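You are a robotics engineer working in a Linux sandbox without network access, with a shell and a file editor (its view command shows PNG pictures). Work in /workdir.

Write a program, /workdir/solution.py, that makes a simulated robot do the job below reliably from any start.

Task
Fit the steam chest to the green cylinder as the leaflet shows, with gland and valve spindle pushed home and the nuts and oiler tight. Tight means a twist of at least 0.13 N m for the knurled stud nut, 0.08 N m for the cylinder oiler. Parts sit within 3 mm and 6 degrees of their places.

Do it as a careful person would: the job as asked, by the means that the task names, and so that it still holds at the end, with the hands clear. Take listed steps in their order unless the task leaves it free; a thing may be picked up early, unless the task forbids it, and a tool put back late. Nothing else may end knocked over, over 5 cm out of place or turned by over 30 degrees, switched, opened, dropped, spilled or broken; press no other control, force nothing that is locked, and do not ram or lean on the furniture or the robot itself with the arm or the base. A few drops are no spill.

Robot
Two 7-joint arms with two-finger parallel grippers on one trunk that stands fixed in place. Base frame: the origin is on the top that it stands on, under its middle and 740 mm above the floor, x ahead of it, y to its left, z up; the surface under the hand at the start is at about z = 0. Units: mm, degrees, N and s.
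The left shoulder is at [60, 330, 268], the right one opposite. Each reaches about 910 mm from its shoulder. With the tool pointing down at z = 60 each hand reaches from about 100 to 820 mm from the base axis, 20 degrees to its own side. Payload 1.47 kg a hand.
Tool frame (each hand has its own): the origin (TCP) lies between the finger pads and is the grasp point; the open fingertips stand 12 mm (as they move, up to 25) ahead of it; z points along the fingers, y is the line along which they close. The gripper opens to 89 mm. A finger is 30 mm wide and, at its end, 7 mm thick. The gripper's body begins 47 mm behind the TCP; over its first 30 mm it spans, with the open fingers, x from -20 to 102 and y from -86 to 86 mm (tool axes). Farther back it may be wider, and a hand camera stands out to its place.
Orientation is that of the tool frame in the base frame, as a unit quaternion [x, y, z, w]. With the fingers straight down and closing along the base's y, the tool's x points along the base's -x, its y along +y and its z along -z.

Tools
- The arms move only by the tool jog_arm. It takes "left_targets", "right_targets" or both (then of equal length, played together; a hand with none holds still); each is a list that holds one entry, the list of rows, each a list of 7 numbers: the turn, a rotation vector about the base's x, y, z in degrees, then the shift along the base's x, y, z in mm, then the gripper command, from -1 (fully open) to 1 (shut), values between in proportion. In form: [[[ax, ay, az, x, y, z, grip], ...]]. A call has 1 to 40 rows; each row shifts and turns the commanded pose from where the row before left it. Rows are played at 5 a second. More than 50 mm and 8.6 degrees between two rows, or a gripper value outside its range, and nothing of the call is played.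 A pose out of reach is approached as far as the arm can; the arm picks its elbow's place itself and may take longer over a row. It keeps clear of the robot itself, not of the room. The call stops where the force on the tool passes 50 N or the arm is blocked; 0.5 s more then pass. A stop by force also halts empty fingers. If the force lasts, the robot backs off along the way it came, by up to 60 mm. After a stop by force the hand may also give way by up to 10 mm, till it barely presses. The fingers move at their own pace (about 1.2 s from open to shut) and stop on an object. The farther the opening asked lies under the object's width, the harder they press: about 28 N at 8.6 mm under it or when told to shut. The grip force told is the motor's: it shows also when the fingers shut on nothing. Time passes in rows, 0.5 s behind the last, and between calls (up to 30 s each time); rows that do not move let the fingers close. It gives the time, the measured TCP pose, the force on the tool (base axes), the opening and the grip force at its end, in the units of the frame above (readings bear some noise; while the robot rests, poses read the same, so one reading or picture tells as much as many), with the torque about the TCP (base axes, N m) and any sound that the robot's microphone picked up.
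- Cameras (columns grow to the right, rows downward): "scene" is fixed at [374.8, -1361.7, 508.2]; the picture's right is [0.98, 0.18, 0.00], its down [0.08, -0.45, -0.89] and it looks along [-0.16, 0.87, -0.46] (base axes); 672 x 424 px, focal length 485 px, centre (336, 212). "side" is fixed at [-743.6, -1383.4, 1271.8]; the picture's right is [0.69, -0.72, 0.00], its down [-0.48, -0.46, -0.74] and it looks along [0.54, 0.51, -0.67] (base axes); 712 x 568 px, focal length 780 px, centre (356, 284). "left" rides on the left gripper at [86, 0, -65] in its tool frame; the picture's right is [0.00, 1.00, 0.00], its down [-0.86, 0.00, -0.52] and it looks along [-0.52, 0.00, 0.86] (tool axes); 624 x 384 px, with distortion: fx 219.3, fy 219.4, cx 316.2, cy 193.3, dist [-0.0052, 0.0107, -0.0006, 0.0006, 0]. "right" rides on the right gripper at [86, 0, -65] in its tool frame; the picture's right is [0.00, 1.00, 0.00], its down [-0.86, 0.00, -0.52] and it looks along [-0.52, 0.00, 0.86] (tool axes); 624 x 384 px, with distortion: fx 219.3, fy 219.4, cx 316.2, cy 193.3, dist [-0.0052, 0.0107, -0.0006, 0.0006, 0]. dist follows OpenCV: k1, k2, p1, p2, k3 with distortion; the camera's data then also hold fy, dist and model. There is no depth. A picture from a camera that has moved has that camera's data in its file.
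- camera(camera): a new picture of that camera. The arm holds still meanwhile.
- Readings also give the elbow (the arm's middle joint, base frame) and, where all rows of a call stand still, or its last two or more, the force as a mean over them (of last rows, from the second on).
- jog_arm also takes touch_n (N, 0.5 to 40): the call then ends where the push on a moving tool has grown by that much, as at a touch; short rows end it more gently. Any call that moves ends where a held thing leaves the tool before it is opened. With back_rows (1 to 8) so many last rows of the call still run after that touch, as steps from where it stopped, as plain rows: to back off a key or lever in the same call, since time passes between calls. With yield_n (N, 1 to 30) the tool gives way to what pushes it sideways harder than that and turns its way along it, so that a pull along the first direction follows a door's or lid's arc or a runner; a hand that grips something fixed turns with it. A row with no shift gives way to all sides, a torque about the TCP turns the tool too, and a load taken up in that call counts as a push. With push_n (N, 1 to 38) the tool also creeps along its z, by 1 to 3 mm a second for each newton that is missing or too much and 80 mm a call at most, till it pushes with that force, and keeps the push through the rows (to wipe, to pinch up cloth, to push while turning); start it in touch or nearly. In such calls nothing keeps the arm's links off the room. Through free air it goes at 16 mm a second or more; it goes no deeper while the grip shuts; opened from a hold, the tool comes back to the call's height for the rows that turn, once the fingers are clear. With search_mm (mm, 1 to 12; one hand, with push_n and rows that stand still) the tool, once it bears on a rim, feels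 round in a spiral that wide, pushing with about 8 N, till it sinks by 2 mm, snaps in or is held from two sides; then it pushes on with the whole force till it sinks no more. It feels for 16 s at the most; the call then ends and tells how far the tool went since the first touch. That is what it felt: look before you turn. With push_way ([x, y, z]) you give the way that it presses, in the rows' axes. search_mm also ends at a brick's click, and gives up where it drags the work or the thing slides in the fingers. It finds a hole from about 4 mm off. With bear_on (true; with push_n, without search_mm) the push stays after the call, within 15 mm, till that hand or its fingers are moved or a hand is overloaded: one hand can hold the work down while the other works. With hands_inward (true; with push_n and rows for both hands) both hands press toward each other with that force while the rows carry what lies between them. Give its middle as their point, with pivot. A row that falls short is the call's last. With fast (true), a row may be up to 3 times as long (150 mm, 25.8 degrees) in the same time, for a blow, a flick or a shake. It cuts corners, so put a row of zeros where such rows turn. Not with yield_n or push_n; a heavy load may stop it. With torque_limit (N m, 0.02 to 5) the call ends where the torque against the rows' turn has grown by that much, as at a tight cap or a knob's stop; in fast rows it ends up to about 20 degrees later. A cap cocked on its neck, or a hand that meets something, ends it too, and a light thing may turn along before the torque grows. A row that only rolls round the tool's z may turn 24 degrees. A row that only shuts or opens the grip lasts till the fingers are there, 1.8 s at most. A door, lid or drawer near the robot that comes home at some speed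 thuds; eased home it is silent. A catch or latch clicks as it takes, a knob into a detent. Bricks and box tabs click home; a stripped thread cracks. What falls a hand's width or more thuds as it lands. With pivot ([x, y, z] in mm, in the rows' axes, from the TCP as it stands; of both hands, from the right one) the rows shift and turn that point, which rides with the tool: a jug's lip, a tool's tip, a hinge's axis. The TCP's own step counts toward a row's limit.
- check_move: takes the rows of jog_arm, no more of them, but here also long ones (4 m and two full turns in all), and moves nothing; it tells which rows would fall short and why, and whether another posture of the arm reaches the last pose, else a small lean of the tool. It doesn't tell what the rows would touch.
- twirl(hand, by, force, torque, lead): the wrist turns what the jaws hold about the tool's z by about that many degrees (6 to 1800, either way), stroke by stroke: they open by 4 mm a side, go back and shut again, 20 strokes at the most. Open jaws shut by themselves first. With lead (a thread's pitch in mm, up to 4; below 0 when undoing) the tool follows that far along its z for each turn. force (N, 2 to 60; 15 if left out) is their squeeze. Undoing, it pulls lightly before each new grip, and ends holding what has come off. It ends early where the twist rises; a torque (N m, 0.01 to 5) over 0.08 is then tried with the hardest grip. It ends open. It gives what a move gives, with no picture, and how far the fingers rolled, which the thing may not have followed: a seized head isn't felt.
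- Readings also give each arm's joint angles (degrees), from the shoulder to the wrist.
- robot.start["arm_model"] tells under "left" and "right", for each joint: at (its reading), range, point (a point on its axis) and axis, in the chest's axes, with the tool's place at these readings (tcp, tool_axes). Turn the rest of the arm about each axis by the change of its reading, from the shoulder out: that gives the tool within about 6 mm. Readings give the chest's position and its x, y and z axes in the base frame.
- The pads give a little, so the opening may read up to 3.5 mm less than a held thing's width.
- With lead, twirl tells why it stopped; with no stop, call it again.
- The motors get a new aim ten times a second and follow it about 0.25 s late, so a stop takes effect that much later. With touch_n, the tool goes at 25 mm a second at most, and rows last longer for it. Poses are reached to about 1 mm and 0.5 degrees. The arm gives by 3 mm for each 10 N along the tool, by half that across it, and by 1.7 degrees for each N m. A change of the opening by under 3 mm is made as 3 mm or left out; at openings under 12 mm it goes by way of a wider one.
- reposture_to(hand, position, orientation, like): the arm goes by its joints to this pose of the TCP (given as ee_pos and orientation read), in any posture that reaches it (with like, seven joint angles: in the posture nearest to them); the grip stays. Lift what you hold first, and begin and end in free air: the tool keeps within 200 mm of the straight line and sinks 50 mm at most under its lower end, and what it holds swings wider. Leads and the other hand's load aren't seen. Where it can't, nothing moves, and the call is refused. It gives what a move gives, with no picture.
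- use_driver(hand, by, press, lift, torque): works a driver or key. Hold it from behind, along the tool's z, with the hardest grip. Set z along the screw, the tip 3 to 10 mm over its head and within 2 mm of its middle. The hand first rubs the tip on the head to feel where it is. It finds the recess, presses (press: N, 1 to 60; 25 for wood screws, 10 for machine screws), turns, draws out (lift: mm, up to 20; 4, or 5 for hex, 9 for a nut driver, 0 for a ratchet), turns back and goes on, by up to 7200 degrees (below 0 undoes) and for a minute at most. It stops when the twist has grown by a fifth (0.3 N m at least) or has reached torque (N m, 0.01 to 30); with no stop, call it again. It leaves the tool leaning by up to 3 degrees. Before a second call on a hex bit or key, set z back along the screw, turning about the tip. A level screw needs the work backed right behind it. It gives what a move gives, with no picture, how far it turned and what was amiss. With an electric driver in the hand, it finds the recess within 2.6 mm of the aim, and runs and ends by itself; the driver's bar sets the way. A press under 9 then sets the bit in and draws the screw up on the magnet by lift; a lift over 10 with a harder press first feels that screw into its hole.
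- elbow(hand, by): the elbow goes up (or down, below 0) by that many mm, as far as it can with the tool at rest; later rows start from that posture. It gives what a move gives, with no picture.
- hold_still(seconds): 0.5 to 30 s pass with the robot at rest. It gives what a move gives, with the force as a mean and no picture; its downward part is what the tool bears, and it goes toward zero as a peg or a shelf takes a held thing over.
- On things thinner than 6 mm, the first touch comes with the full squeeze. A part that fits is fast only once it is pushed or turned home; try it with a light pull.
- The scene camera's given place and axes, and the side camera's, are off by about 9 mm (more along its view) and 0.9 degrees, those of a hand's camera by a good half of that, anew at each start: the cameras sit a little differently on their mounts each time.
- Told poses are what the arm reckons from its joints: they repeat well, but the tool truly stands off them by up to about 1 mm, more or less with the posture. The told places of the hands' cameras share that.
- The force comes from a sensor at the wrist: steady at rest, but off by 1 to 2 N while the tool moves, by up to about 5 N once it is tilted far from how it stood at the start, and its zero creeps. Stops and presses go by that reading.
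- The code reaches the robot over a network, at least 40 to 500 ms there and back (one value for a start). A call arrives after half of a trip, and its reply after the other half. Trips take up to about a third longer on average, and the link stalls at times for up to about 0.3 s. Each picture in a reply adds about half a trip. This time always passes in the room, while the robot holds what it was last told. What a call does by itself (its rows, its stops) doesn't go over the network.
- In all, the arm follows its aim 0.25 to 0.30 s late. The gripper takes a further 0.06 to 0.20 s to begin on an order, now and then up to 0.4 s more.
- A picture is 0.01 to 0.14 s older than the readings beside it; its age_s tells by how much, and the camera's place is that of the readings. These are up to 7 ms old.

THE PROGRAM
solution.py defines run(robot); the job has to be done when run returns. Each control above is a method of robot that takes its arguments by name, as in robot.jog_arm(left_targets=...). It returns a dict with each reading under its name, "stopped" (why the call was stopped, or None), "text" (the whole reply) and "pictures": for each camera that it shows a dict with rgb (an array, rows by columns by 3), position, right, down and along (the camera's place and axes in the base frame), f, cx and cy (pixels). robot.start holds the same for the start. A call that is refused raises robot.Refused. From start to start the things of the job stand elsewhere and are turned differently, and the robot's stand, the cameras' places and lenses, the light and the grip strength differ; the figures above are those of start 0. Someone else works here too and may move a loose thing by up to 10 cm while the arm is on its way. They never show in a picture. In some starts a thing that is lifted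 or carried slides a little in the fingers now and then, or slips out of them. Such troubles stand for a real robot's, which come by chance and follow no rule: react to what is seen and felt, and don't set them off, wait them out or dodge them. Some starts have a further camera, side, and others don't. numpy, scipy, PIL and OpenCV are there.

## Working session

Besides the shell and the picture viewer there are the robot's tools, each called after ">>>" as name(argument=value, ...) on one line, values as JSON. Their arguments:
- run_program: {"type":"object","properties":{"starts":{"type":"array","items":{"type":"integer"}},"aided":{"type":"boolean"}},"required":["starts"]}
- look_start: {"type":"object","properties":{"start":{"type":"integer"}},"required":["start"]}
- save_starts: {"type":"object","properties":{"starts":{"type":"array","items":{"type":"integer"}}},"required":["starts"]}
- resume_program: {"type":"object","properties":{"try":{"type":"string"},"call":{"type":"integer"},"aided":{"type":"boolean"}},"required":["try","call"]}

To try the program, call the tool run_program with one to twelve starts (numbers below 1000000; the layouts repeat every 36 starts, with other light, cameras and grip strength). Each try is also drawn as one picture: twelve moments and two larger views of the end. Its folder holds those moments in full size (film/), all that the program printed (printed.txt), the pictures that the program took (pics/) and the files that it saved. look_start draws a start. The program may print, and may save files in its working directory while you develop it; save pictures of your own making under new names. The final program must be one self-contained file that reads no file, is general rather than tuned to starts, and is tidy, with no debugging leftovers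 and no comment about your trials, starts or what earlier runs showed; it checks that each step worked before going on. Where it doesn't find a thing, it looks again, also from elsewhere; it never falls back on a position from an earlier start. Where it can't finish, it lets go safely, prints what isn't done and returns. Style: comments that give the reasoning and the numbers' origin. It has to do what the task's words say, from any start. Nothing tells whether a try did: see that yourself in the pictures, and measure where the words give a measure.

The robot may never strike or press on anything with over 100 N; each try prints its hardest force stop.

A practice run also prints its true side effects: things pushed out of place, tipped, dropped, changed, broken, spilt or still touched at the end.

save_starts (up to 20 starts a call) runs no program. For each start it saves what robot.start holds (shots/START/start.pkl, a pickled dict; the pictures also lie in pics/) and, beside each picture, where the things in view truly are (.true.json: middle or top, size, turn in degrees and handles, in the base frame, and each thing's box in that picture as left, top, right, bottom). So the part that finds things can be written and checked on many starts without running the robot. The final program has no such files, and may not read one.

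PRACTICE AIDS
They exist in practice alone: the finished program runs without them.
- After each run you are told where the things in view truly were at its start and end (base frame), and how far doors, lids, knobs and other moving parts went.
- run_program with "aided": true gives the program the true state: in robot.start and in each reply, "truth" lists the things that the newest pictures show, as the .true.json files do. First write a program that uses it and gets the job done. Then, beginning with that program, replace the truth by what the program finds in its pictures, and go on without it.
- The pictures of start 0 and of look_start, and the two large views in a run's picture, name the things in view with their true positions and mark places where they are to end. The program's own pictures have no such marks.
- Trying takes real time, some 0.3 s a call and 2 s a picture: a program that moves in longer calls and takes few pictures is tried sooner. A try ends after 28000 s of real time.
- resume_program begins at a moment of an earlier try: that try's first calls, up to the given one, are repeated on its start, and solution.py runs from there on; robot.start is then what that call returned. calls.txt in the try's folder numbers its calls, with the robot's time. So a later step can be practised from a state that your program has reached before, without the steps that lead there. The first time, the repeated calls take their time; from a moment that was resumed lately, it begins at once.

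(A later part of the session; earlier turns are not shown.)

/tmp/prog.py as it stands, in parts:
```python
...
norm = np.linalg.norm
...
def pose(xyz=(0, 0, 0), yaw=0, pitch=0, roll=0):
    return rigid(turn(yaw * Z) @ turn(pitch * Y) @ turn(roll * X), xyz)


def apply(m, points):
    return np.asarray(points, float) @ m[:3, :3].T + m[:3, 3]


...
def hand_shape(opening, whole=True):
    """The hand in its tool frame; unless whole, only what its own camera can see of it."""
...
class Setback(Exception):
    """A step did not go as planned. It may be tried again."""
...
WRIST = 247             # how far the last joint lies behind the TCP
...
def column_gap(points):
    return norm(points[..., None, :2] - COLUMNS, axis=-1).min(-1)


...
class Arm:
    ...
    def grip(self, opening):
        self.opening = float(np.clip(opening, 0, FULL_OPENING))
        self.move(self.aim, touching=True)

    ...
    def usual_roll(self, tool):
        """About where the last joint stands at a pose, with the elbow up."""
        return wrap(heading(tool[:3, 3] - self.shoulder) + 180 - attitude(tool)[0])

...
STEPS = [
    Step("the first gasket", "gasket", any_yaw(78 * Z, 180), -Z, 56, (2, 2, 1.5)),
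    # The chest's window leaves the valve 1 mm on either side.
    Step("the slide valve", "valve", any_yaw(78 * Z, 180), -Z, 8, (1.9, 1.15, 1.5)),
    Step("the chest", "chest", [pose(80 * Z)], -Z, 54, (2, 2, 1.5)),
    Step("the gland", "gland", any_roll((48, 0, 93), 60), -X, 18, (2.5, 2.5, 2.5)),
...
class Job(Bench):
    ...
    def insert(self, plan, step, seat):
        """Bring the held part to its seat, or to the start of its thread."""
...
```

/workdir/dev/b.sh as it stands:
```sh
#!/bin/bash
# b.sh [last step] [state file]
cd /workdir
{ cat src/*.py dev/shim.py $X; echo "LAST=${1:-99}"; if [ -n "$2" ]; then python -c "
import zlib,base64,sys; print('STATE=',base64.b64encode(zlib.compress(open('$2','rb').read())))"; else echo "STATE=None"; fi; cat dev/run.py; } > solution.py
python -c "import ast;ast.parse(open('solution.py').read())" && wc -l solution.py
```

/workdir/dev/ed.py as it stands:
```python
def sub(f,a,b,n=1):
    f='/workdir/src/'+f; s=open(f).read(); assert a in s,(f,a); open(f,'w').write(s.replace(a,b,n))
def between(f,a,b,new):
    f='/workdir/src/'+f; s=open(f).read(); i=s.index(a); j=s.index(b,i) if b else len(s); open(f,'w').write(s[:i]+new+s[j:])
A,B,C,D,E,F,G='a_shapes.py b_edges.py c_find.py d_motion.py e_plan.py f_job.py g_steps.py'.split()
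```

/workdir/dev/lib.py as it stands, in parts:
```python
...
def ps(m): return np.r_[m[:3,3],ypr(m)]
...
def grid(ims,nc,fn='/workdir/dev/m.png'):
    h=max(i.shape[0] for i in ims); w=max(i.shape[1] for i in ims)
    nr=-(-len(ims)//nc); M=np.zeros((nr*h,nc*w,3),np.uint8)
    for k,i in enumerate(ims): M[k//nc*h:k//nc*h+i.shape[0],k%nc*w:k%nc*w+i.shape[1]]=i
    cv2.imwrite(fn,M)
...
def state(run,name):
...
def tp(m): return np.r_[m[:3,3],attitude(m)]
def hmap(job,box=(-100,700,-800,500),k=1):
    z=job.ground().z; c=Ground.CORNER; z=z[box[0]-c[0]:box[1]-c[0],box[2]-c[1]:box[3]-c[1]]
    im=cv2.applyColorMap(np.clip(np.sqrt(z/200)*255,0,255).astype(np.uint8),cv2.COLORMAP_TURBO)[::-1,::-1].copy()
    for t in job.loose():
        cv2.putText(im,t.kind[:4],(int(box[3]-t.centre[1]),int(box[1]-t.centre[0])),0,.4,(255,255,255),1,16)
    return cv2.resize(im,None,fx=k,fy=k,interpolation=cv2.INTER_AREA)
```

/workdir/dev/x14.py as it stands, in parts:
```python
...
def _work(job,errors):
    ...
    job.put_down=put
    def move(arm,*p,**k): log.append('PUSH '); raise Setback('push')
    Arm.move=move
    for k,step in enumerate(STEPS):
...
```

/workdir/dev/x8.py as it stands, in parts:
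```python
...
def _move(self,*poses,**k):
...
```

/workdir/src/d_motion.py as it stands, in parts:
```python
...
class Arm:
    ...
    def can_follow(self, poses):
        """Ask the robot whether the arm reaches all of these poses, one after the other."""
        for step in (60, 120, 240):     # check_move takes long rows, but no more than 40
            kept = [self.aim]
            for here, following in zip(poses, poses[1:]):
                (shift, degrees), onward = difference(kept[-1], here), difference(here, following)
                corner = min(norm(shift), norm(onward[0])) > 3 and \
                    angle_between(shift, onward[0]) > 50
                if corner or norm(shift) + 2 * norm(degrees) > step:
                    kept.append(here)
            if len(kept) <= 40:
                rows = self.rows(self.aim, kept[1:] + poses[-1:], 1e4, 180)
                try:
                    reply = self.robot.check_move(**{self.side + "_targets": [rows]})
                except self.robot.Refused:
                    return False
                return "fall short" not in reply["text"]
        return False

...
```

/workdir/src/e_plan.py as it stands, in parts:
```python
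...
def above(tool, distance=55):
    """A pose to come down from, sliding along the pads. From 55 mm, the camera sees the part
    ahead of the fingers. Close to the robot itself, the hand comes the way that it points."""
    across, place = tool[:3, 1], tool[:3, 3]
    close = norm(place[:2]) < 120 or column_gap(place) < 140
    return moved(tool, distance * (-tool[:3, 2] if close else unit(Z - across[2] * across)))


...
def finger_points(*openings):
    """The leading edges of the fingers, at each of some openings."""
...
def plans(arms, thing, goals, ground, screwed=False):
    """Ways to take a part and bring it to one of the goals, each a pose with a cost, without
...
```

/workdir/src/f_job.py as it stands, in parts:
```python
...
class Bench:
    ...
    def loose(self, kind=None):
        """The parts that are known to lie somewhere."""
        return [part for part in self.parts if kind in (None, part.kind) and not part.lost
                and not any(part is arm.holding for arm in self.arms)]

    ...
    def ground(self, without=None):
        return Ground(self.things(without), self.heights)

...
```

>>> run_program(starts=[2,22,25,35,29,34,33,24], aided=true)

```text
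start 2: the program ran to its end; ended at 176 s after 89 calls; force stops 0; side effects: none; picture: runs/057_start2/film.png
truly, at the start (base frame, mm): copper gasket middle [154.0, 67.0, 21.0], turned -100.0 degrees; steam chest middle [117.0, -194.0, 13.0], turned -13.0 degrees; slide valve middle [453.0, 2.0, 11.0], turned -2.0 degrees; brass gland middle [323.0, -354.0, 10.0], turned 119.0 degrees; valve spindle middle [205.0, -475.0, 25.0], turned -109.0 degrees; copper gasket middle [249.0, 50.0, 21.0], turned -100.0 degrees; chest cover middle [429.0, -310.0, 13.0], turned -108.0 degrees; cylinder oiler middle [382.0, -403.0, 12.0], turned 152.0 degrees; knurled stud nut middle [109.0, -398.0, 6.0], turned 63.0 degrees; knurled stud nut middle [387.0, -48.0, 6.0], turned 86.0 degrees; knurled stud nut middle [463.0, -526.0, 6.0], turned 104.0 degrees; knurled stud nut middle [71.0, -519.0, 6.0], turned 10.0 degrees; spindle rest middle [204.0, -477.0, 14.0], turned -109.0 degrees; green cylinder middle [296.0, -204.0, 65.0], turned -90.0 degrees; leaflet middle [600.0, -211.0, 133.0], turned -88.0 degrees; gasket rack middle [202.0, 58.0, 10.0], turned -100.0 degrees
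truly, at the end (base frame, mm): copper gasket middle [154.0, 67.0, 21.0], turned -100.0 degrees; steam chest middle [117.0, -194.0, 13.0], turned -13.0 degrees; slide valve middle [453.0, 2.0, 11.0], turned -2.0 degrees; brass gland middle [323.0, -354.0, 10.0], turned 119.0 degrees; valve spindle middle [205.0, -475.0, 25.0], turned -109.0 degrees; copper gasket middle [249.0, 50.0, 21.0], turned -100.0 degrees; chest cover middle [429.0, -310.0, 13.0], turned -108.0 degrees; cylinder oiler middle [382.0, -403.0, 12.0], turned 152.0 degrees; knurled stud nut middle [109.0, -398.0, 6.0], turned 63.0 degrees; knurled stud nut middle [387.0, -48.0, 6.0], turned 86.0 degrees; knurled stud nut middle [463.0, -526.0, 6.0], turned 104.0 degrees; knurled stud nut middle [71.0, -519.0, 6.0], turned 10.0 degrees; idler gear middle [131.0, -840.0, 19.0], turned -73.0 degrees; double gear middle [6.0, -835.0, 19.0], turned -56.0 degrees; steel spoke middle [256.0, 481.0, 22.0], turned 1.0 degrees; spindle rest middle [204.0, -477.0, 14.0], turned -109.0 degrees
105 s; real 409 cpu 95

start 22: the program ran to its end; ended at 180 s after 129 calls; force stops 0; side effects: none; picture: runs/057_start22/film.png
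truly, at the start (base frame, mm): copper gasket middle [139.0, 15.0, 21.0], turned -89.0 degrees; steam chest middle [468.0, 26.0, 13.0], turned -38.0 degrees; slide valve middle [339.0, 14.0, 11.0], turned 72.0 degrees; brass gland middle [410.0, -177.0, 10.0], turned -24.0 degrees; valve spindle middle [250.0, -619.0, 25.0], turned -106.0 degrees; copper gasket middle [235.0, 17.0, 21.0], turned -89.0 degrees; chest cover middle [160.0, -196.0, 13.0], turned -175.0 degrees; cylinder oiler middle [56.0, -438.0, 12.0], turned 77.0 degrees; knurled stud nut middle [201.0, -298.0, 6.0], turned 108.0 degrees; knurled stud nut middle [450.0, -126.0, 6.0], turned -115.0 degrees; knurled stud nut middle [392.0, -126.0, 6.0], turned 178.0 degrees; knurled stud nut middle [307.0, -421.0, 6.0], turned -29.0 degrees; leaflet middle [600.0, -396.0, 133.0], turned -93.0 degrees; green cylinder middle [296.0, -304.0, 65.0], turned -90.0 degrees; gasket rack middle [187.0, 16.0, 10.0], turned -89.0 degrees; spindle rest middle [248.0, -621.0, 14.0], turned -106.0 degrees
truly, at the end (base frame, mm): copper gasket middle [139.0, 15.0, 21.0], turned -89.0 degrees; steam chest middle [468.0, 26.0, 13.0], turned -38.0 degrees; slide valve middle [339.0, 14.0, 11.0], turned 72.0 degrees; brass gland middle [410.0, -177.0, 10.0], turned -24.0 degrees; valve spindle middle [250.0, -619.0, 25.0], turned -106.0 degrees; copper gasket middle [235.0, 17.0, 21.0], turned -89.0 degrees; chest cover middle [160.0, -196.0, 13.0], turned -175.0 degrees; cylinder oiler middle [56.0, -438.0, 12.0], turned 77.0 degrees; knurled stud nut middle [201.0, -298.0, 6.0], turned 108.0 degrees; knurled stud nut middle [450.0, -126.0, 6.0], turned -115.0 degrees; knurled stud nut middle [392.0, -126.0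, 6.0], turned 178.0 degrees; knurled stud nut middle [307.0, -421.0, 6.0], turned -29.0 degrees; spindle rest middle [248.0, -621.0, 14.0], turned -106.0 degrees; double gear middle [6.0, -935.0, 19.0], turned -56.0 degrees; steel spoke middle [256.0, 381.0, 22.0], turned 1.0 degrees
106 s; real 417 cpu 92

start 25: the program ran to its end; ended at 187 s after 157 calls; force stops 0; side effects: none; picture: runs/057_start25/film.png
truly, at the start (base frame, mm): copper gasket middle [245.0, 53.0, 21.0], turned -93.0 degrees; steam chest middle [130.0, -97.0, 13.0], turned 154.0 degrees; slide valve middle [199.0, -222.0, 11.0], turned -55.0 degrees; brass gland middle [142.0, -582.0, 10.0], turned 18.0 degrees; valve spindle middle [287.0, -567.0, 25.0], turned -87.0 degrees; copper gasket middle [341.0, 49.0, 21.0], turned -93.0 degrees; chest cover middle [329.0, -158.0, 13.0], turned -5.0 degrees; cylinder oiler middle [196.0, -447.0, 12.0], turned 145.0 degrees; knurled stud nut middle [189.0, -301.0, 6.0], turned 62.0 degrees; knurled stud nut middle [341.0, -528.0, 6.0], turned 120.0 degrees; knurled stud nut middle [440.0, -398.0, 6.0], turned -100.0 degrees; knurled stud nut middle [382.0, -667.0, 6.0], turned 164.0 degrees; double gear middle [6.0, -935.0, 19.0], turned -56.0 degrees; idler gear middle [131.0, -940.0, 19.0], turned -73.0 degrees; gasket rack middle [293.0, 51.0, 10.0], turned -93.0 degrees; spindle rest middle [287.0, -570.0, 14.0], turned -87.0 degrees
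truly, at the end (base frame, mm): copper gasket middle [245.0, 53.0, 21.0], turned -93.0 degrees; steam chest middle [130.0, -97.0, 13.0], turned 154.0 degrees; slide valve middle [199.0, -222.0, 11.0], turned -55.0 degrees; brass gland middle [142.0, -582.0, 10.0], turned 18.0 degrees; valve spindle middle [287.0, -567.0, 25.0], turned -87.0 degrees; copper gasket middle [341.0, 49.0, 21.0], turned -93.0 degrees; chest cover middle [329.0, -158.0, 13.0], turned -5.0 degrees; cylinder oiler middle [196.0, -447.0, 12.0], turned 145.0 degrees; knurled stud nut middle [189.0, -301.0, 6.0], turned 62.0 degrees; knurled stud nut middle [341.0, -528.0, 6.0], turned 120.0 degrees; knurled stud nut middle [440.0, -398.0, 6.0], turned -100.0 degrees; knurled stud nut middle [382.0, -667.0, 6.0], turned 164.0 degrees; spindle rest middle [287.0, -570.0, 14.0], turned -87.0 degrees; double gear middle [6.0, -935.0, 19.0], turned -56.0 degrees; steel spoke middle [256.0, 381.0, 22.0], turned 1.0 degrees
101 s; real 438 cpu 101

start 35: the program ran to its end; ended at 229 s after 101 calls; force stops 0; side effects: none; picture: runs/057_start35/film.png
truly, at the start (base frame, mm): copper gasket middle [176.0, 202.0, 21.0], turned -106.0 degrees; steam chest middle [434.0, -54.0, 13.0], turned 129.0 degrees; slide valve middle [291.0, 294.0, 11.0], turned -24.0 degrees; brass gland middle [403.0, -299.0, 10.0], turned -90.0 degrees; valve spindle middle [286.0, -273.0, 25.0], turned -66.0 degrees; copper gasket middle [268.0, 177.0, 21.0], turned -106.0 degrees; chest cover middle [467.0, 333.0, 13.0], turned 28.0 degrees; cylinder oiler middle [162.0, -283.0, 12.0], turned 119.0 degrees; knurled stud nut middle [308.0, -145.0, 6.0], turned -86.0 degrees; knurled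 stud nut middle [70.0, -53.0, 6.0], turned 90.0 degrees; knurled stud nut middle [87.0, 11.0, 6.0], turned -25.0 degrees; knurled stud nut middle [250.0, -166.0, 6.0], turned -77.0 degrees; green cylinder middle [296.0, -4.0, 65.0], turned -90.0 degrees; leaflet middle [600.0, 15.0, 133.0], turned -90.0 degrees; gasket rack middle [222.0, 190.0, 10.0], turned -106.0 degrees; spindle rest middle [287.0, -276.0, 14.0], turned -66.0 degrees
truly, at the end (base frame, mm): copper gasket middle [176.0, 202.0, 21.0], turned -106.0 degrees; steam chest middle [434.0, -54.0, 13.0], turned 129.0 degrees; slide valve middle [291.0, 294.0, 11.0], turned -24.0 degrees; brass gland middle [403.0, -299.0, 10.0], turned -90.0 degrees; valve spindle middle [286.0, -273.0, 25.0], turned -66.0 degrees; copper gasket middle [268.0, 177.0, 21.0], turned -106.0 degrees; chest cover middle [467.0, 333.0, 13.0], turned 28.0 degrees; cylinder oiler middle [162.0, -283.0, 12.0], turned 119.0 degrees; knurled stud nut middle [308.0, -145.0, 6.0], turned -86.0 degrees; knurled stud nut middle [70.0, -53.0, 6.0], turned 90.0 degrees; knurled stud nut middle [87.0, 11.0, 6.0], turned -25.0 degrees; knurled stud nut middle [250.0, -166.0, 6.0], turned -77.0 degrees; idler gear middle [131.0, -640.0, 19.0], turned -73.0 degrees; steel spoke middle [256.0, 681.0, 22.0], turned 1.0 degrees; steel spoke middle [256.0, 642.0, 22.0], turned 0.0 degrees; steel spoke middle [256.0, 603.0, 22.0], turned -1.0 degrees
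107 s; real 496 cpu 153

start 29: the program ran to its end; ended at 168 s after 96 calls; force stops 0; side effects: none; picture: runs/057_start29/film.png
truly, at the start (base frame, mm): copper gasket middle [207.0, 301.0, 21.0], turned -64.0 degrees; steam chest middle [157.0, 161.0, 13.0], turned 134.0 degrees; slide valve middle [415.0, -86.0, 11.0], turned -3.0 degrees; brass gland middle [145.0, 48.0, 10.0], turned -127.0 degrees; valve spindle middle [310.0, -196.0, 25.0], turned -109.0 degrees; copper gasket middle [293.0, 343.0, 21.0], turned -64.0 degrees; chest cover middle [311.0, 133.0, 13.0], turned -177.0 degrees; cylinder oiler middle [236.0, -139.0, 12.0], turned -62.0 degrees; knurled stud nut middle [517.0, -256.0, 6.0], turned -98.0 degrees; knurled stud nut middle [422.0, -164.0, 6.0], turned 32.0 degrees; knurled stud nut middle [329.0, -311.0, 6.0], turned -62.0 degrees; knurled stud nut middle [37.0, -190.0, 6.0], turned -147.0 degrees; domed hub cap middle [381.0, 505.0, 12.0], turned -90.0 degrees; knurled hub nut middle [441.0, 565.0, 6.0], turned -90.0 degrees; flanged axle bush middle [356.0, 580.0, 26.0], turned -90.0 degrees; green cylinder middle [296.0, -4.0, 65.0], turned -90.0 degrees
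truly, at the end (base frame, mm): copper gasket middle [207.0, 301.0, 21.0], turned -64.0 degrees; steam chest middle [157.0, 161.0, 13.0], turned 134.0 degrees; slide valve middle [415.0, -86.0, 11.0], turned -3.0 degrees; brass gland middle [145.0, 48.0, 10.0], turned -127.0 degrees; valve spindle middle [310.0, -196.0, 25.0], turned -109.0 degrees; copper gasket middle [293.0, 343.0, 21.0], turned -64.0 degrees; chest cover middle [311.0, 133.0, 13.0], turned -177.0 degrees; cylinder oiler middle [236.0, -139.0, 12.0], turned -62.0 degrees; knurled stud nut middle [517.0, -256.0, 6.0], turned -98.0 degrees; knurled stud nut middle [422.0, -164.0, 6.0], turned 32.0 degrees; knurled stud nut middle [329.0, -311.0, 6.0], turned -62.0 degrees; knurled stud nut middle [37.0, -190.0, 6.0], turned -147.0 degrees; steel spoke middle [256.0, 681.0, 22.0], turned 1.0 degrees; idler gear middle [131.0, -640.0, 19.0], turned -73.0 degrees; steel spoke middle [256.0, 642.0, 22.0], turned 0.0 degrees; steel spoke middle [256.0, 603.0, 22.0], turned -1.0 degrees
99 s; real 385 cpu 99

start 34: the program ran to its end; ended at 197 s after 96 calls; force stops 0; side effects: none; picture: runs/057_start34/film.png
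truly, at the start (base frame, mm): copper gasket middle [296.0, -5.0, 21.0], turned -88.0 degrees; steam chest middle [75.0, -511.0, 13.0], turned 152.0 degrees; slide valve middle [61.0, -113.0, 11.0], turned 99.0 degrees; brass gland middle [195.0, -490.0, 10.0], turned -79.0 degrees; valve spindle middle [232.0, -622.0, 25.0], turned -68.0 degrees; copper gasket middle [392.0, -1.0, 21.0], turned -88.0 degrees; chest cover middle [224.0, -188.0, 13.0], turned -65.0 degrees; cylinder oiler middle [176.0, -754.0, 12.0], turned -101.0 degrees; knurled stud nut middle [165.0, -404.0, 6.0], turned 159.0 degrees; knurled stud nut middle [269.0, -466.0, 6.0], turned -134.0 degrees; knurled stud nut middle [213.0, -302.0, 6.0], turned -8.0 degrees; knurled stud nut middle [421.0, -387.0, 6.0], turned 89.0 degrees; gasket rack middle [344.0, -3.0, 10.0], turned -88.0 degrees; leaflet middle [564.0, -227.0, 133.0], turned -92.0 degrees; domed hub cap middle [381.0, 155.0, 12.0], turned -90.0 degrees; spindle rest middle [232.0, -625.0, 14.0], turned -68.0 degrees
truly, at the end (base frame, mm): copper gasket middle [296.0, -5.0, 21.0], turned -88.0 degrees; steam chest middle [75.0, -511.0, 13.0], turned 152.0 degrees; slide valve middle [61.0, -113.0, 11.0], turned 99.0 degrees; brass gland middle [195.0, -490.0, 10.0], turned -79.0 degrees; valve spindle middle [232.0, -622.0, 25.0], turned -68.0 degrees; copper gasket middle [392.0, -1.0, 21.0], turned -88.0 degrees; chest cover middle [224.0, -188.0, 13.0], turned -65.0 degrees; cylinder oiler middle [176.0, -754.0, 12.0], turned -101.0 degrees; knurled stud nut middle [165.0, -404.0, 6.0], turned 159.0 degrees; knurled stud nut middle [269.0, -466.0, 6.0], turned -134.0 degrees; knurled stud nut middle [213.0, -302.0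, 6.0], turned -8.0 degrees; knurled stud nut middle [421.0, -387.0, 6.0], turned 89.0 degrees; spindle rest middle [232.0, -625.0, 14.0], turned -68.0 degrees; double gear middle [6.0, -985.0, 19.0], turned -56.0 degrees
106 s; real 445 cpu 116

start 33: the program ran to its end; ended at 163 s after 93 calls; force stops 0; side effects: none; picture: runs/057_start33/film.png
truly, at the start (base frame, mm): copper gasket middle [239.0, 314.0, 21.0], turned -79.0 degrees; steam chest middle [81.0, 131.0, 13.0], turned 127.0 degrees; slide valve middle [451.0, 191.0, 11.0], turned -150.0 degrees; brass gland middle [457.0, -23.0, 10.0], turned -30.0 degrees; valve spindle middle [260.0, -171.0, 25.0], turned -74.0 degrees; copper gasket middle [334.0, 331.0, 21.0], turned -79.0 degrees; chest cover middle [408.0, 82.0, 13.0], turned 107.0 degrees; cylinder oiler middle [122.0, -242.0, 12.0], turned -42.0 degrees; knurled stud nut middle [366.0, -122.0, 6.0], turned 61.0 degrees; knurled stud nut middle [175.0, -52.0, 6.0], turned 174.0 degrees; knurled stud nut middle [205.0, 157.0, 6.0], turned 108.0 degrees; knurled stud nut middle [200.0, 62.0, 6.0], turned 73.0 degrees; green cylinder middle [296.0, -4.0, 65.0], turned -90.0 degrees; gasket rack middle [287.0, 323.0, 10.0], turned -79.0 degrees; spindle rest middle [260.0, -174.0, 14.0], turned -74.0 degrees; leaflet middle [610.0, 48.0, 133.0], turned -90.0 degrees
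truly, at the end (base frame, mm): copper gasket middle [239.0, 314.0, 21.0], turned -79.0 degrees; steam chest middle [81.0, 131.0, 13.0], turned 127.0 degrees; slide valve middle [451.0, 191.0, 11.0], turned -150.0 degrees; brass gland middle [457.0, -23.0, 10.0], turned -30.0 degrees; valve spindle middle [260.0, -171.0, 25.0], turned -74.0 degrees; copper gasket middle [334.0, 331.0, 21.0], turned -79.0 degrees; chest cover middle [408.0, 82.0, 13.0], turned 107.0 degrees; cylinder oiler middle [122.0, -242.0, 12.0], turned -42.0 degrees; knurled stud nut middle [366.0, -122.0, 6.0], turned 61.0 degrees; knurled stud nut middle [175.0, -52.0, 6.0], turned 174.0 degrees; knurled stud nut middle [205.0, 157.0, 6.0], turned 108.0 degrees; knurled stud nut middle [200.0, 62.0, 6.0], turned 73.0 degrees; idler gear middle [131.0, -640.0, 19.0], turned -73.0 degrees; steel spoke middle [256.0, 681.0, 22.0], turned 1.0 degrees; steel spoke middle [256.0, 642.0, 22.0], turned 0.0 degrees; steel spoke middle [256.0, 603.0, 22.0], turned -1.0 degrees
111 s; real 372 cpu 84

start 24: the program ran to its end; ended at 165 s after 95 calls; force stops 0; side effects: none; picture: runs/057_start24/film.png
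truly, at the start (base frame, mm): copper gasket middle [257.0, -138.0, 21.0], turned -88.0 degrees; steam chest middle [277.0, -263.0, 13.0], turned -46.0 degrees; slide valve middle [333.0, -44.0, 11.0], turned 90.0 degrees; brass gland middle [211.0, -604.0, 10.0], turned -92.0 degrees; valve spindle middle [302.0, -621.0, 25.0], turned -53.0 degrees; copper gasket middle [353.0, -134.0, 21.0], turned -88.0 degrees; chest cover middle [419.0, -337.0, 13.0], turned -54.0 degrees; cylinder oiler middle [362.0, -890.0, 12.0], turned 141.0 degrees; knurled stud nut middle [437.0, -422.0, 6.0], turned 50.0 degrees; knurled stud nut middle [157.0, -677.0, 6.0], turned -35.0 degrees; knurled stud nut middle [138.0, -610.0, 6.0], turned 162.0 degrees; knurled stud nut middle [164.0, -430.0, 6.0], turned 129.0 degrees; domed hub cap middle [381.0, 55.0, 12.0], turned -90.0 degrees; knurled hub nut middle [441.0, 115.0, 6.0], turned -90.0 degrees; flanged axle bush middle [356.0, 130.0, 26.0], turned -90.0 degrees; peg board middle [356.0, 130.0, 10.0], turned -90.0 degrees
truly, at the end (base frame, mm): copper gasket middle [257.0, -138.0, 21.0], turned -88.0 degrees; steam chest middle [277.0, -263.0, 13.0], turned -46.0 degrees; slide valve middle [333.0, -44.0, 11.0], turned 90.0 degrees; brass gland middle [211.0, -604.0, 10.0], turned -92.0 degrees; valve spindle middle [302.0, -621.0, 25.0], turned -53.0 degrees; copper gasket middle [353.0, -134.0, 21.0], turned -88.0 degrees; chest cover middle [419.0, -337.0, 13.0], turned -54.0 degrees; cylinder oiler middle [362.0, -890.0, 12.0], turned 141.0 degrees; knurled stud nut middle [437.0, -422.0, 6.0], turned 50.0 degrees; knurled stud nut middle [157.0, -677.0, 6.0], turned -35.0 degrees; knurled stud nut middle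 [138.0, -610.0, 6.0], turned 162.0 degrees; knurled stud nut middle [164.0, -430.0, 6.0], turned 129.0 degrees; spindle rest middle [303.0, -624.0, 14.0], turned -53.0 degrees; green cylinder middle [296.0, -454.0, 65.0], turned -90.0 degrees
101 s; real 397 cpu 93
```

```bash
cd /workdir; for d in runs/057_*; do echo "$(basename $d) $(grep '=====' $d/log.txt | tail -1 | cut -c9-) :: $(grep 'RESULT\|Error' $d/log.txt)"; done
```

```text
057_start2 parts 12 cyl [ 295. -187.] cpu 32 real 156 :: RESULT nut[ 108. -397.] r25/25w r0/0; oile[ 381. -405.] r30/-56 r0/0
057_start22 parts 12 cyl [ 296. -285.] cpu 31 real 153 :: RESULT gask[139.  15.] r0/0w; nut[ 199. -297.] x40:FAIL(there is no grip from which the nut can be fitted); oile[  55. -437.] r36/-50 r0/0
057_start24 parts 12 cyl [ 297. -434.] cpu 33 real 157 :: RESULT nut[ 165. -429.] r25/25 r0/0; oile[ 363. -889.] r0/0 r30/-56 r0/0
057_start25 parts 12 cyl [ 296. -286.] cpu 30 real 129 :: RESULT nut[ 189. -302.] x63:FAIL(there is no grip from which the nut can be fitted); oile[ 196. -448.] r30/-56 r0/0
057_start29 parts 12 cyl [297.  15.] cpu 32 real 126 :: RESULT gask[208. 301.] xl20/20w; glan[146.  48.] l0/0 l0/0; spin[ 310. -196.] r19~/20; nut[  35. -191.] r30/30 r0/0; oile[ 234. -139.] r-55/31 r0/0
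057_start33 parts 12 cyl [296.  15.] cpu 37 real 170 :: RESULT oile[ 124. -243.] xr36/36w r30/-56 r0/0
057_start34 parts 12 cyl [ 290. -337.] cpu 32 real 158 :: RESULT valv[  62. -114.] r36/36w; nut[ 212. -301.] xr-55/-55 r0/0; nut[ 165. -403.] r30/30 r0/0; oile[ 177. -752.] r-55/31 r0/0
057_start35 parts 12 cyl [295.  16.] cpu 34 real 159 :: RESULT nut[86. 12.] l25/25 l0/0; nut[ 69. -52.] r-30/-30 r0/0; oile[ 163. -283.] x3:r25/25w r-55/31 r0/0
```

```bash
cd /workdir; for s in 22 25; do grep " check " runs/057_start$s/log.txt | sed 's/^[0-9]* //; s/right hand would fall short: row [0-9, ]*(row [0-9]*://; s/left hand would fall short: row [0-9, ]*(row [0-9]*://' | cut -c1-150 | grep -v "every row" | head -24; echo; done
```

```text
check right 12  the arm would meet the robot's body; short by 32.0 mm and 0.0 degrees; another posture of the arm reaches the last pose)
check left 21  the arm would meet the other arm; short by 28.0 mm and 4.0 degrees; no clear posture reaches the last pose
check right 12  the arm would meet the robot's body; short by 33.0 mm and 0.0 degrees; no clear posture reaches the last pose from here; it d
check right 17  the arm would meet the robot's body; short by 7.0 mm and 0.0 degrees; no clear posture reaches the last pose from her
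check left 20  the arm would meet the other arm; short by 32.0 mm and 4.0 degrees; no clear posture reaches the last pose
check right 12  the arm would meet the robot's body; short by 17.0 mm and 0.0 degrees; no clear posture reaches the last pose from he
check right 12  the arm would meet the robot's body; short by 22.0 mm and 0.0 degrees; no clear posture reaches the last pose from he
check right 12  the arm would meet the robot's body; short by 48.0 mm and 0.0 degrees; no clear posture reaches the last pose from he
check left 20  the arm would meet the other arm; short by 36.0 mm and 5.0 degrees; no clear posture reaches the last pose
check left 26  the arm would meet the other arm; short by 28.0 mm and 8.0 degrees; no clear posture reaches the last 
check left 19  the arm would meet the other arm; short by 59.0 mm and 3.0 degrees; no clear posture reaches the last pose
check left 21  the arm would meet the other arm; short by 35.0 mm and 4.0 degrees; no clear posture reaches the last 
check left 21  the arm would meet the other arm; short by 38.0 mm and 4.0 degrees; no clear posture reaches the last 
check right 16  the arm would meet the robot's body; short by 18.0 mm and 0.0 degrees; no clear posture reaches the last pose from he
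check right 13  the arm would meet the robot's body; short by 29.0 mm and 0.0 degrees; no clear posture reaches the last pose from he
check right 15  the arm would meet the robot's body; short by 73.0 mm and 0.0 degrees; no clear posture reaches the last pose from he
check left 20  the arm would meet the other arm; short by 40.0 mm and 4.0 degrees; no clear posture reaches the last pose
check right 12  the arm would meet the robot's body; short by 10.0 mm and 0.0 degrees; another posture of the arm reaches the last pose)
check left 21  the arm would meet the other arm; short by 6.0 mm and 1.0 degrees; another posture of the arm reaches the 
check right 12  the arm would meet the robot's body; short by 7.0 mm and 0.0 degrees; another posture of the arm reaches the last pose)
check right 15  the arm would meet the robot's body; short by 40.0 mm and 0.0 degrees; another posture of the arm reaches the last pose)
check right 11  the arm would meet the robot's body; short by 40.0 mm and 0.0 degrees; another posture of the arm reaches the last pose)
check right 12  the arm would meet the robot's body; short by 36.0 mm and 0.0 degrees; no clear posture reaches the last pose from here; it d
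check left 21  the arm would meet the other arm; short by 14.0 mm and 2.0 degrees; another posture of the arm reaches the las

check right 13  the arm would meet the robot's body; short by 19.0 mm and 0.0 degrees; another posture of the arm reaches the last pose)
check right 13  the arm would meet the robot's body; short by 18.0 mm and 0.0 degrees; another posture of the arm reaches the last pose)
check left 20  the arm would meet the other arm; short by 9.0 mm and 1.0 degrees; another posture of the arm reaches the last pose)
check left 21  the arm would meet the other arm; short by 27.0 mm and 0.0 degrees; another posture of the arm reaches the last pose)
check right 15  the arm would meet the robot's body; short by 23.0 mm and 0.0 degrees; another posture of the arm reaches the last pose)
check right 13  the arm would meet the robot's body; short by 34.0 mm and 0.0 degrees; another posture of the arm reaches the last pose)
check right 12  the arm would meet the robot's body; short by 35.0 mm and 0.0 degrees; another posture of the arm reaches the last pose)
check right 14  the arm would meet the robot's body; short by 47.0 mm and 0.0 degrees; another posture of the arm reaches the last pose)
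check right 12  the arm would meet the robot's body; short by 44.0 mm and 0.0 degrees; another posture of the arm reaches the last pose)
check left 21  the arm would meet the other arm; short by 30.0 mm and 5.0 degrees; another posture of the arm reaches the last pose)
check left 17  the arm would meet the robot's body; short by 32.0 mm and 0.0 degrees; another posture of the arm reaches the last pose)
check left 27  the arm would meet the other arm; short by 12.0 mm and 4.0 degrees; another posture of the arm reaches the last pose)
check left 20  the arm would meet the other arm; short by 36.0 mm and 0.0 degrees; another posture of the arm reaches the last pose)
check left 20  the arm would meet the other arm; short by 56.0 mm and 0.0 degrees; another posture of the arm reaches the last pose)
check right 13  the arm would meet the robot's body; short by 37.0 mm and 0.0 degrees; no clear posture reaches the last pose from here; 
check right 14  the arm would meet the robot's body; short by 48.0 mm and 0.0 degrees; another posture of the arm reaches the last pose)
check left 18  the arm would meet the other arm; short by 48.0 mm and 0.0 degrees; another posture of the arm reaches the last pose)
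check left 28  joint 7 at its end (1 is at the shoulder); short by 10.0 mm and 2.0 degrees; another posture of the arm reaches th
check right 16  the arm would meet the robot's body; short by 48.0 mm and 0.0 degrees; no clear posture reaches the last pose from here; 
check left 20  the arm would meet the other arm; short by 27.0 mm and 4.0 degrees; no clear posture reaches the last pose from he
check left 17  the arm would meet the other arm; short by 10.0 mm and 0.0 degrees; another posture of the arm reaches the last pose)
check left 27  the arm would meet the other arm; short by 26.0 mm and 8.0 degrees; another posture of the arm reaches the last po
check right 11  the arm would meet the robot's body; short by 52.0 mm and 0.0 degrees; no clear posture reaches the last pose from here; 
check left 18  the arm would meet the other arm; short by 30.0 mm and 5.0 degrees; no clear posture reaches the last pose from he
```

```bash
cd /workdir; cat > /tmp/b4.py <<'E'
import sys; sys.path.insert(0,'/workdir/dev')
from lib import *
for run in ('057_start22','057_start25'):
    job=state(run,'s01')
    for step in STEPS[:7]:
        p=job.loose(step.kind)[0]; job.parts.remove(p); job.fitted.append(p); p.pose=job.cylinder.pose@step.seats[0]
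    nut=min(job.loose('nut'),key=lambda p:norm(p.centre-job.cylinder.centre)); g=job.ground(nut)
    for a in job.arms: a.parked=True
    goals=[(pose((400,-420,0),y),0) for y in range(0,360,45)]
    seen=set(); print(run,ps(nut.pose),ps(job.cylinder.pose))
    for pl in plans(job.arms,nut,goals,g):
        t=nut.pose@pl.grip; k=(pl.arm.side,tuple(tp(t)[3:].round()))
        if k in seen: continue
        seen.add(k); w=apply(t,-WRIST*Z); f=apply(t,finger_points(pl.opening)); sk=hand_shape(round(pl.opening)).skin; sk=sk[sk[:,2]>-200]
        print(' ',pl.arm.side,tp(t).round(),pl.opening,'wrist',w.round(),'wristgap',column_gap(w[None])[0].round(),'handgap',column_gap(apply(t,sk)).min().round(),column_gap(apply(above(t),sk)).min().round(),'roll',pl.arm.usual_roll(t).round())
    job.heights=job.heights
    cv2.imwrite(f'/tmp/h{run[-2:]}.png',hmap(job,(-20,480,-600,0)))
grid([cv2.imread('/tmp/h22.png'),cv2.imread('/tmp/h25.png')],2)
E
python /tmp/b4.py
```

```text
057_start22 [ 199.46 -297.41    0.     -4.      0.      0.  ] [ 295.88 -284.66    0.    -90.63    0.      0.  ]
  right [ 197. -288.   28.  106.  -55.    0.] 31.6 wrist [141. -94. 170.] wristgap 250.0 handgap 83.0 83.0 roll 91.0
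  right [ 198. -292.   31.  106.  -43.    0.] 31.6 wrist [ 151. -130.  211.] wristgap 220.0 handgap 79.0 79.0 roll 89.0
  right [ 199. -295.   31.  -74.   36.    0.] 31.6 wrist [ 159. -155.  231.] wristgap 201.0 handgap 77.0 77.0 roll -92.0
  right [ 199. -295.   31.  106.  -30.    0.] 25.6 wrist [ 165. -176.  245.] wristgap 186.0 handgap 79.0 79.0 roll 88.0
  right [ 195. -289.   28.  116.  -55.    0.] 25.6 wrist [ 107. -107.  170.] wristgap 228.0 handgap 75.0 75.0 roll 81.0
  right [ 198. -291.   31.  -74.   30.    0.] 25.6 wrist [ 164. -172.  245.] wristgap 189.0 handgap 79.0 79.0 roll -90.0
  right [ 197. -292.   31.  116.  -43.    0.] 25.6 wrist [ 123. -141.  211.] wristgap 199.0 handgap 75.0 75.0 roll 79.0
  left [ 199. -295.   31.  106.  -30.    0.] 25.6 wrist [ 165. -176.  245.] wristgap 186.0 handgap 79.0 79.0 roll -3.0
  right [ 199. -310.   28.  -94.  -55.    0.] 25.6 wrist [ 184. -512.  170.] wristgap 221.0 handgap 72.0 85.0 roll -78.0
  left [ 195. -289.   28.  116.  -55.    0.] 25.6 wrist [ 107. -107.  170.] wristgap 228.0 handgap 75.0 75.0 roll -14.0
  left [ 197. -292.   31.  116.  -43.    0.] 25.6 wrist [ 123. -141.  211.] wristgap 199.0 handgap 75.0 75.0 roll -14.0
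  right [ 194. -290.   28.  126.  -55.    0.] 25.6 wrist [  75. -126.  170.] wristgap 205.0 handgap 68.0 73.0 roll 71.0
  right [ 197. -307.   28. -104.  -55.    0.] 25.6 wrist [ 148. -503.  170.] wristgap 194.0 handgap 64.0 65.0 roll -66.0
  left [ 194. -290.   28.  126.  -55.    0.] 25.6 wrist [  75. -126.  170.] wristgap 205.0 handgap 68.0 73.0 roll -24.0
057_start25 [ 188.87 -302.46    0.      4.      0.      0.  ] [ 296.41 -286.02    0.    -90.06    0.      0.  ]
  right [ 188. -293.   28.   94.  -55.    0.] 31.6 wrist [174. -91. 170.] wristgap 265.0 handgap 86.0 113.0 roll 102.0
  right [ 189. -297.   31.   84.  -43.    0.] 25.6 wrist [ 207. -129.  211.] wristgap 249.0 handgap 90.0 111.0 roll 110.0
  right [ 189. -300.   31.  -96.   36.    0.] 25.6 wrist [ 204. -155.  231.] wristgap 226.0 handgap 84.0 109.0 roll -71.0
  left [ 188. -293.   28.   94.  -55.    0.] 31.6 wrist [174. -91. 170.] wristgap 265.0 handgap 86.0 113.0 roll 8.0
  right [ 188. -297.   31.   94.  -43.    0.] 31.6 wrist [ 177. -129.  211.] wristgap 233.0 handgap 78.0 104.0 roll 100.0
  right [ 189. -300.   31.   84.  -30.    0.] 25.6 wrist [ 202. -177.  245.] wristgap 209.0 handgap 80.0 101.0 roll 109.0
  right [ 188. -305.   30.   74.  -20.    0.] 25.6 wrist [ 212. -223.  262.] wristgap 185.0 handgap 80.0 92.0 roll 117.0
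  right [ 189. -302.   31.  -96.   30.    0.] 25.6 wrist [ 202. -180.  245.] wristgap 207.0 handgap 79.0 99.0 roll -72.0
  right [ 188. -305.   30. -106.   20.    0.] 25.6 wrist [ 212. -223.  262.] wristgap 185.0 handgap 80.0 95.0 roll -63.0
  left [ 189. -297.   31.   84.  -43.    0.] 25.6 wrist [ 207. -129.  211.] wristgap 249.0 handgap 90.0 111.0 roll 18.0
  right [ 186. -290.   28.  104.  -55.    0.] 31.6 wrist [137. -93. 170.] wristgap 249.0 handgap 76.0 106.0 roll 94.0
  right [ 189. -298.   31.  -96.   25.    0.] 25.6 wrist [ 200. -194.  255.] wristgap 195.0 handgap 79.0 96.0 roll -70.0
  right [ 189. -300.   31.  -86.   36.    0.] 31.6 wrist [ 179. -155.  231.] wristgap 211.0 handgap 74.0 94.0 roll -81.0
  left [ 188. -297.   31.   94.  -43.    0.] 31.6 wrist [ 177. -129.  211.] wristgap 233.0 handgap 78.0 104.0 roll 8.0
  left [ 189. -300.   31.  -96.   36.    0.] 25.6 wrist [ 204. -155.  231.] wristgap 226.0 handgap 84.0 109.0 roll -162.0
  right [ 188. -296.   31.  -86.   30.    0.] 31.6 wrist [ 180. -172.  245.] wristgap 198.0 handgap 73.0 90.0 roll -79.0
  right [ 189. -300.   31.   94.  -30.    0.] 25.6 wrist [ 180. -177.  245.] wristgap 195.0 handgap 73.0 88.0 roll 99.0
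  left [ 189. -300.   31.   84.  -30.    0.] 25.6 wrist [ 202. -177.  245.] wristgap 209.0 handgap 80.0 101.0 roll 18.0
  right [ 188. -297.   31.  104.  -43.    0.] 25.6 wrist [ 147. -134.  211.] wristgap 215.0 handgap 70.0 89.0 roll 90.0
  left [ 189. -302.   31.  -96.   30.    0.] 25.6 wrist [ 202. -180.  245.] wristgap 207.0 handgap 79.0 99.0 roll -162.0
  right [ 190. -312.   28.  -86.  -55.    0.] 25.6 wrist [ 204. -514.  170.] wristgap 233.0 handgap 69.0 92.0 roll -86.0
  right [ 188. -300.   31.  -76.   36.    0.] 25.6 wrist [ 153. -159.  231.] wristgap 195.0 handgap 68.0 81.0 roll -91.0
  left [ 189. -300.   31.  -86.   36.    0.] 31.6 wrist [ 179. -155.  231.] wristgap 211.0 handgap 74.0 94.0 roll -172.0
  left [ 189. -300.   31.   94.  -30.    0.] 25.6 wrist [ 180. -177.  245.] wristgap 195.0 handgap 73.0 88.0 roll 8.0
  right [ 189. -308.   31.  -86.  -43.    0.] 25.6 wrist [ 201. -476.  211.] wristgap 203.0 handgap 66.0 79.0 roll -84.0
  right [ 185. -294.   28.  114.  -55.    0.] 25.6 wrist [ 103. -109.  170.] wristgap 225.0 handgap 65.0 85.0 roll 82.0
  left [ 188. -296.   31.  -86.   30.    0.] 31.6 wrist [ 180. -172.  245.] wristgap 198.0 handgap 73.0 90.0 roll -172.0
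  right [ 187. -297.   31.  114.  -43.    0.] 25.6 wrist [ 118. -144.  211.] wristgap 195.0 handgap 65.0 74.0 roll 80.0
```

View /workdir/dev/m.png

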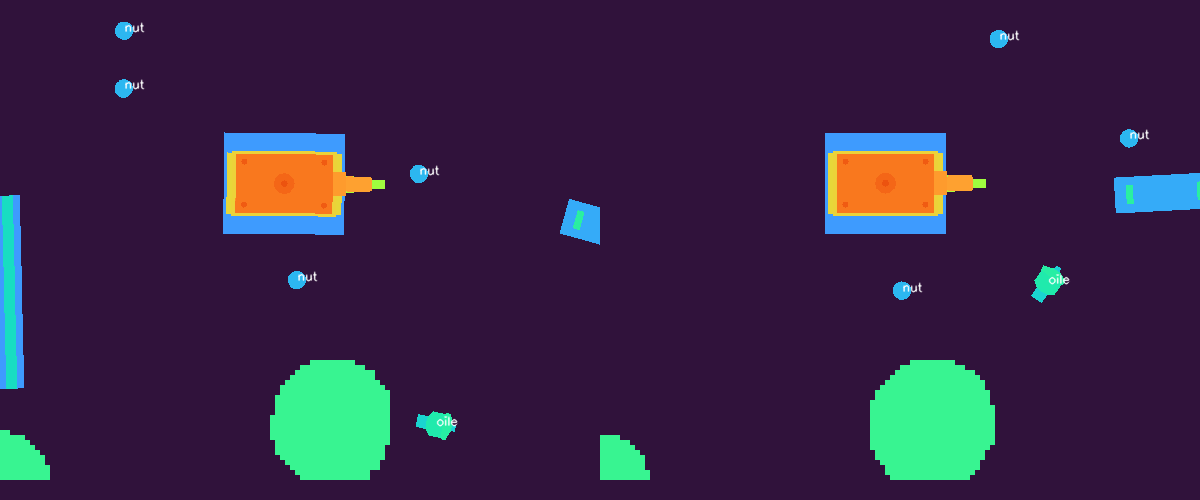

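```bash
cd /workdir; for s in 22 25; do grep " check right" runs/057_start$s/log.txt | sed 's/^[0-9]* //; s/right hand would fall short//' | cut -c1-110 | grep -v "every row" | head -14; echo; done; grep -v " check \|jog_a" runs/055_start22/log.txt | head -36
```

```text
check right 12 : row 11 (row 11: the arm would meet the robot's body; short by 32.0 mm and 0.0 degrees; anothe
check right 12 : row 11 (row 11: the arm would meet the robot's body; short by 33.0 mm and 0.0 degrees; no cle
check right 17 : row 15, 16, 17 (row 15: the arm would meet the robot's body; short by 7.0 mm and 0.0 degrees;
check right 12 : row 10, 11, 12 (row 10: the arm would meet the robot's body; short by 17.0 mm and 0.0 degrees
check right 12 : row 10, 11, 12 (row 10: the arm would meet the robot's body; short by 22.0 mm and 0.0 degrees
check right 12 : row 10, 11, 12 (row 10: the arm would meet the robot's body; short by 48.0 mm and 0.0 degrees
check right 16 : row 14, 15, 16 (row 14: the arm would meet the robot's body; short by 18.0 mm and 0.0 degrees
check right 13 : row 11, 12, 13 (row 11: the arm would meet the robot's body; short by 29.0 mm and 0.0 degrees
check right 15 : row 13, 14, 15 (row 13: the arm would meet the robot's body; short by 73.0 mm and 0.0 degrees
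check right 12 : row 10, 11 (row 10: the arm would meet the robot's body; short by 10.0 mm and 0.0 degrees; an
check right 12 : row 10, 11 (row 10: the arm would meet the robot's body; short by 7.0 mm and 0.0 degrees; ano
check right 15 : row 14 (row 14: the arm would meet the robot's body; short by 40.0 mm and 0.0 degrees; anothe
check right 11 : row 10 (row 10: the arm would meet the robot's body; short by 40.0 mm and 0.0 degrees; anothe
check right 12 : row 12 (row 12: the arm would meet the robot's body; short by 36.0 mm and 0.0 degrees; no cle

check right 13 : row 12 (row 12: the arm would meet the robot's body; short by 19.0 mm and 0.0 degrees; anothe
check right 13 : row 12 (row 12: the arm would meet the robot's body; short by 18.0 mm and 0.0 degrees; anothe
check right 15 : row 14 (row 14: the arm would meet the robot's body; short by 23.0 mm and 0.0 degrees; anothe
check right 13 : row 12 (row 12: the arm would meet the robot's body; short by 34.0 mm and 0.0 degrees; anothe
check right 12 : row 11 (row 11: the arm would meet the robot's body; short by 35.0 mm and 0.0 degrees; anothe
check right 14 : row 13, 14 (row 13: the arm would meet the robot's body; short by 47.0 mm and 0.0 degrees; an
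check right 12 : row 11, 12 (row 11: the arm would meet the robot's body; short by 44.0 mm and 0.0 degrees; an
check right 13 : row 12, 13 (row 12: the arm would meet the robot's body; short by 37.0 mm and 0.0 degrees; no
check right 14 : row 13, 14 (row 13: the arm would meet the robot's body; short by 48.0 mm and 0.0 degrees; an
check right 16 : row 15, 16 (row 15: the arm would meet the robot's body; short by 48.0 mm and 0.0 degrees; no
check right 11 : row 10, 11 (row 10: the arm would meet the robot's body; short by 52.0 mm and 0.0 degrees; no
check right 13 : row 12, 13 (row 12: the arm would meet the robot's body; short by 55.0 mm and 0.0 degrees; no
check right 16 : row 14, 15, 16 (row 14: the arm would meet the robot's body; short by 20.0 mm and 0.0 degrees
check right 16 : row 14, 15, 16 (row 14: the arm would meet the robot's body; short by 20.0 mm and 0.0 degrees

joints [-3.5, -40.8, 12.3, 152.2, 8.6, 68.3, 2.4]
SPOT right (200, -298)
 -55   OK   OK   OK   OK   OK   OK  .22  .49  j44  j64  j64  j55  j38  .40   OK   OK   OK   OK 
 -40   OK   OK   OK   OK   OK   OK  .27  j73  j26  .49  .49  j45  j124 .34   OK   OK   OK   OK 
 -20   OK   OK   OK   OK   OK  A10  j44  j88  j121 j19  .17  .5   j102 j58  .18   OK   OK   OK 
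   0  .75  .85  j74  A50  A43  j43  j43  A42  A42  A42  A42  A41  A41  A41  j41  j41  A41  A42 
  20  j5   j13  j135 j102 j61  .20   OK   OK   OK   OK   OK   OK   OK   OK   OK  j43  j86  j121
  36  j26  j33  j19  j124 .32   OK   OK   OK   OK   OK   OK   OK   OK   OK   OK  .25  j83  j9  
        0   20   40   60   80  100  120  140  160  180  200  220  240  260  280  300  320  340 
SPOT right (189, -302)
 -55   OK   OK   OK   OK   OK   OK  .52  .67  j49  j69  j70  .64  j44  .49   OK   OK   OK   OK 
 -40   OK   OK   OK   OK   OK   OK  .38  j76  j31  j54  j55  .48  j128 .39  .20   OK   OK   OK 
 -20  .10  .11  .8    OK   OK  .22  j55  j96  j129 j9   j11  .15  j110 j69  j27   OK   OK   OK 
   0  .103 .101 j83  j61  j55  j55  j55  A55  A55  A54  A54  A54  A54  j54  j54  j54  j54  j54 
  20  j9   .18  j3   .123 j71  .28   OK   OK   OK   OK   OK   OK   OK   OK  .21  j54  j96  j128
  36  j29  .38  j22  j130 .38  .22   OK   OK   OK   OK   OK   OK   OK   OK  A21  .35  j89  j10 
        0   20   40   60   80  100  120  140  160  180  200  220  240  260  280  300  320  340 
SPOT right (109, -398)
 -55  .56  .64  .77  .117 .15  .43  .80  .102 .131 j137 .132 .118 .71  .57  A31   OK  A24  .42 
 -40  .63  .70  .78  .122 .21  .43  .69  .91  j110 j108 .102 .64  .74  .64  .48  .13  .31  .50 
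 -20  .23  .78  .123 .4   .11  .37  .53  .62  .70  .69  .60  .24  .20  .71  .91  .110 .4   .15 
   0  .50  .127 .6   .10  .5   j107 .129 .134 .131 .4   .115 .7   .18  .130 .124 .8   .23  .37 
  20  .71  .38  .28  .133 .74  .57  .11  .41  .57  .70  .76  .108 .7   .14  .23  .38  .51  .63 
  36  .95  .59  .30  .80  .66  A49   OK  .32  .52  .64  .70  .85  .133 .9   .26  .47  .63  .80 
        0   20   40   60   80  100  120  140  160  180  200  220  240  260  280  300  320  340 
joints [47.7, 49.8, 39.1, 52.5, -29.0, 85.8, 17.9]
SPOT left (200, -298)
 -55  .15   OK   OK   OK   OK   OK  .27  .40  .51  .59  .62  .64  .65  .65  .76  .81  .54  .36 
 -40  A7    OK   OK   OK   OK   OK  .127 .26  .38  .44  .48  .45  .49  .59  .69  .74  .49  .32 
 -20   OK   OK   OK   OK   OK  .17  .112 .124 .8   .12  .7   .5   .15  .36  .50  .60  A30  A9  
   0  .3   .73  .43  .28  .29  .32  .34  .22  .22  .21  .22  .22  .22  .34  .70  .101 .23  .16 
  20  .7   .6   .6   .51  .59  .64  .61  A57  A39   OK   OK   OK   OK   OK  .15  .123 .31  .20 
  36  .44  .45  .83  .85  .86  .84  .82  .76  .71  A64   OK   OK   OK   OK   OK  .29  .45  .45 
        0   20   40   60   80  100  120  140  160  180  200  220  240  260  280  300  320  340 
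SPOT left (189, -302)
 -55  .14   OK   OK   OK   OK   OK  .49  .48  .58  .66  .69  .71  .72  .73  .83  .86  .59  .38 
```

```bash
cd /workdir; python - <<'E'
import sys; sys.path.insert(0,'/workdir/dev')
from ed import *
sub(D,'''        """Ask the robot whether the arm reaches all of these poses, one after the other."""
''','''        """Ask the robot whether the arm reaches all of these poses, one after the other. It
        takes the fingers as they stand, so empty ones first close as far as they are meant to."""
        if not self.holding and self.width > self.opening + 5:
            self.grip(self.opening)
''')
s=open('dev/x14.py').read()
s=s.replace("    def move(arm,*p,**k): log.append('PUSH '); raise Setback('push')\n","    _move=Arm.move\n    def move(arm,*p,**k):\n        if p[0] is arm.aim: return _move(arm,*p,**k)\n        log.append('PUSH '); raise Setback('push')\n")
s=s.replace("        ok=any(","        if not arm.holding and arm.width<arm.opening-5: arm.grip(arm.opening)\n        ok=any(")
open('dev/x14.py','w').write(s)
E
X=dev/x14.py dev/b.sh
```

```text
2648 solution.py
```

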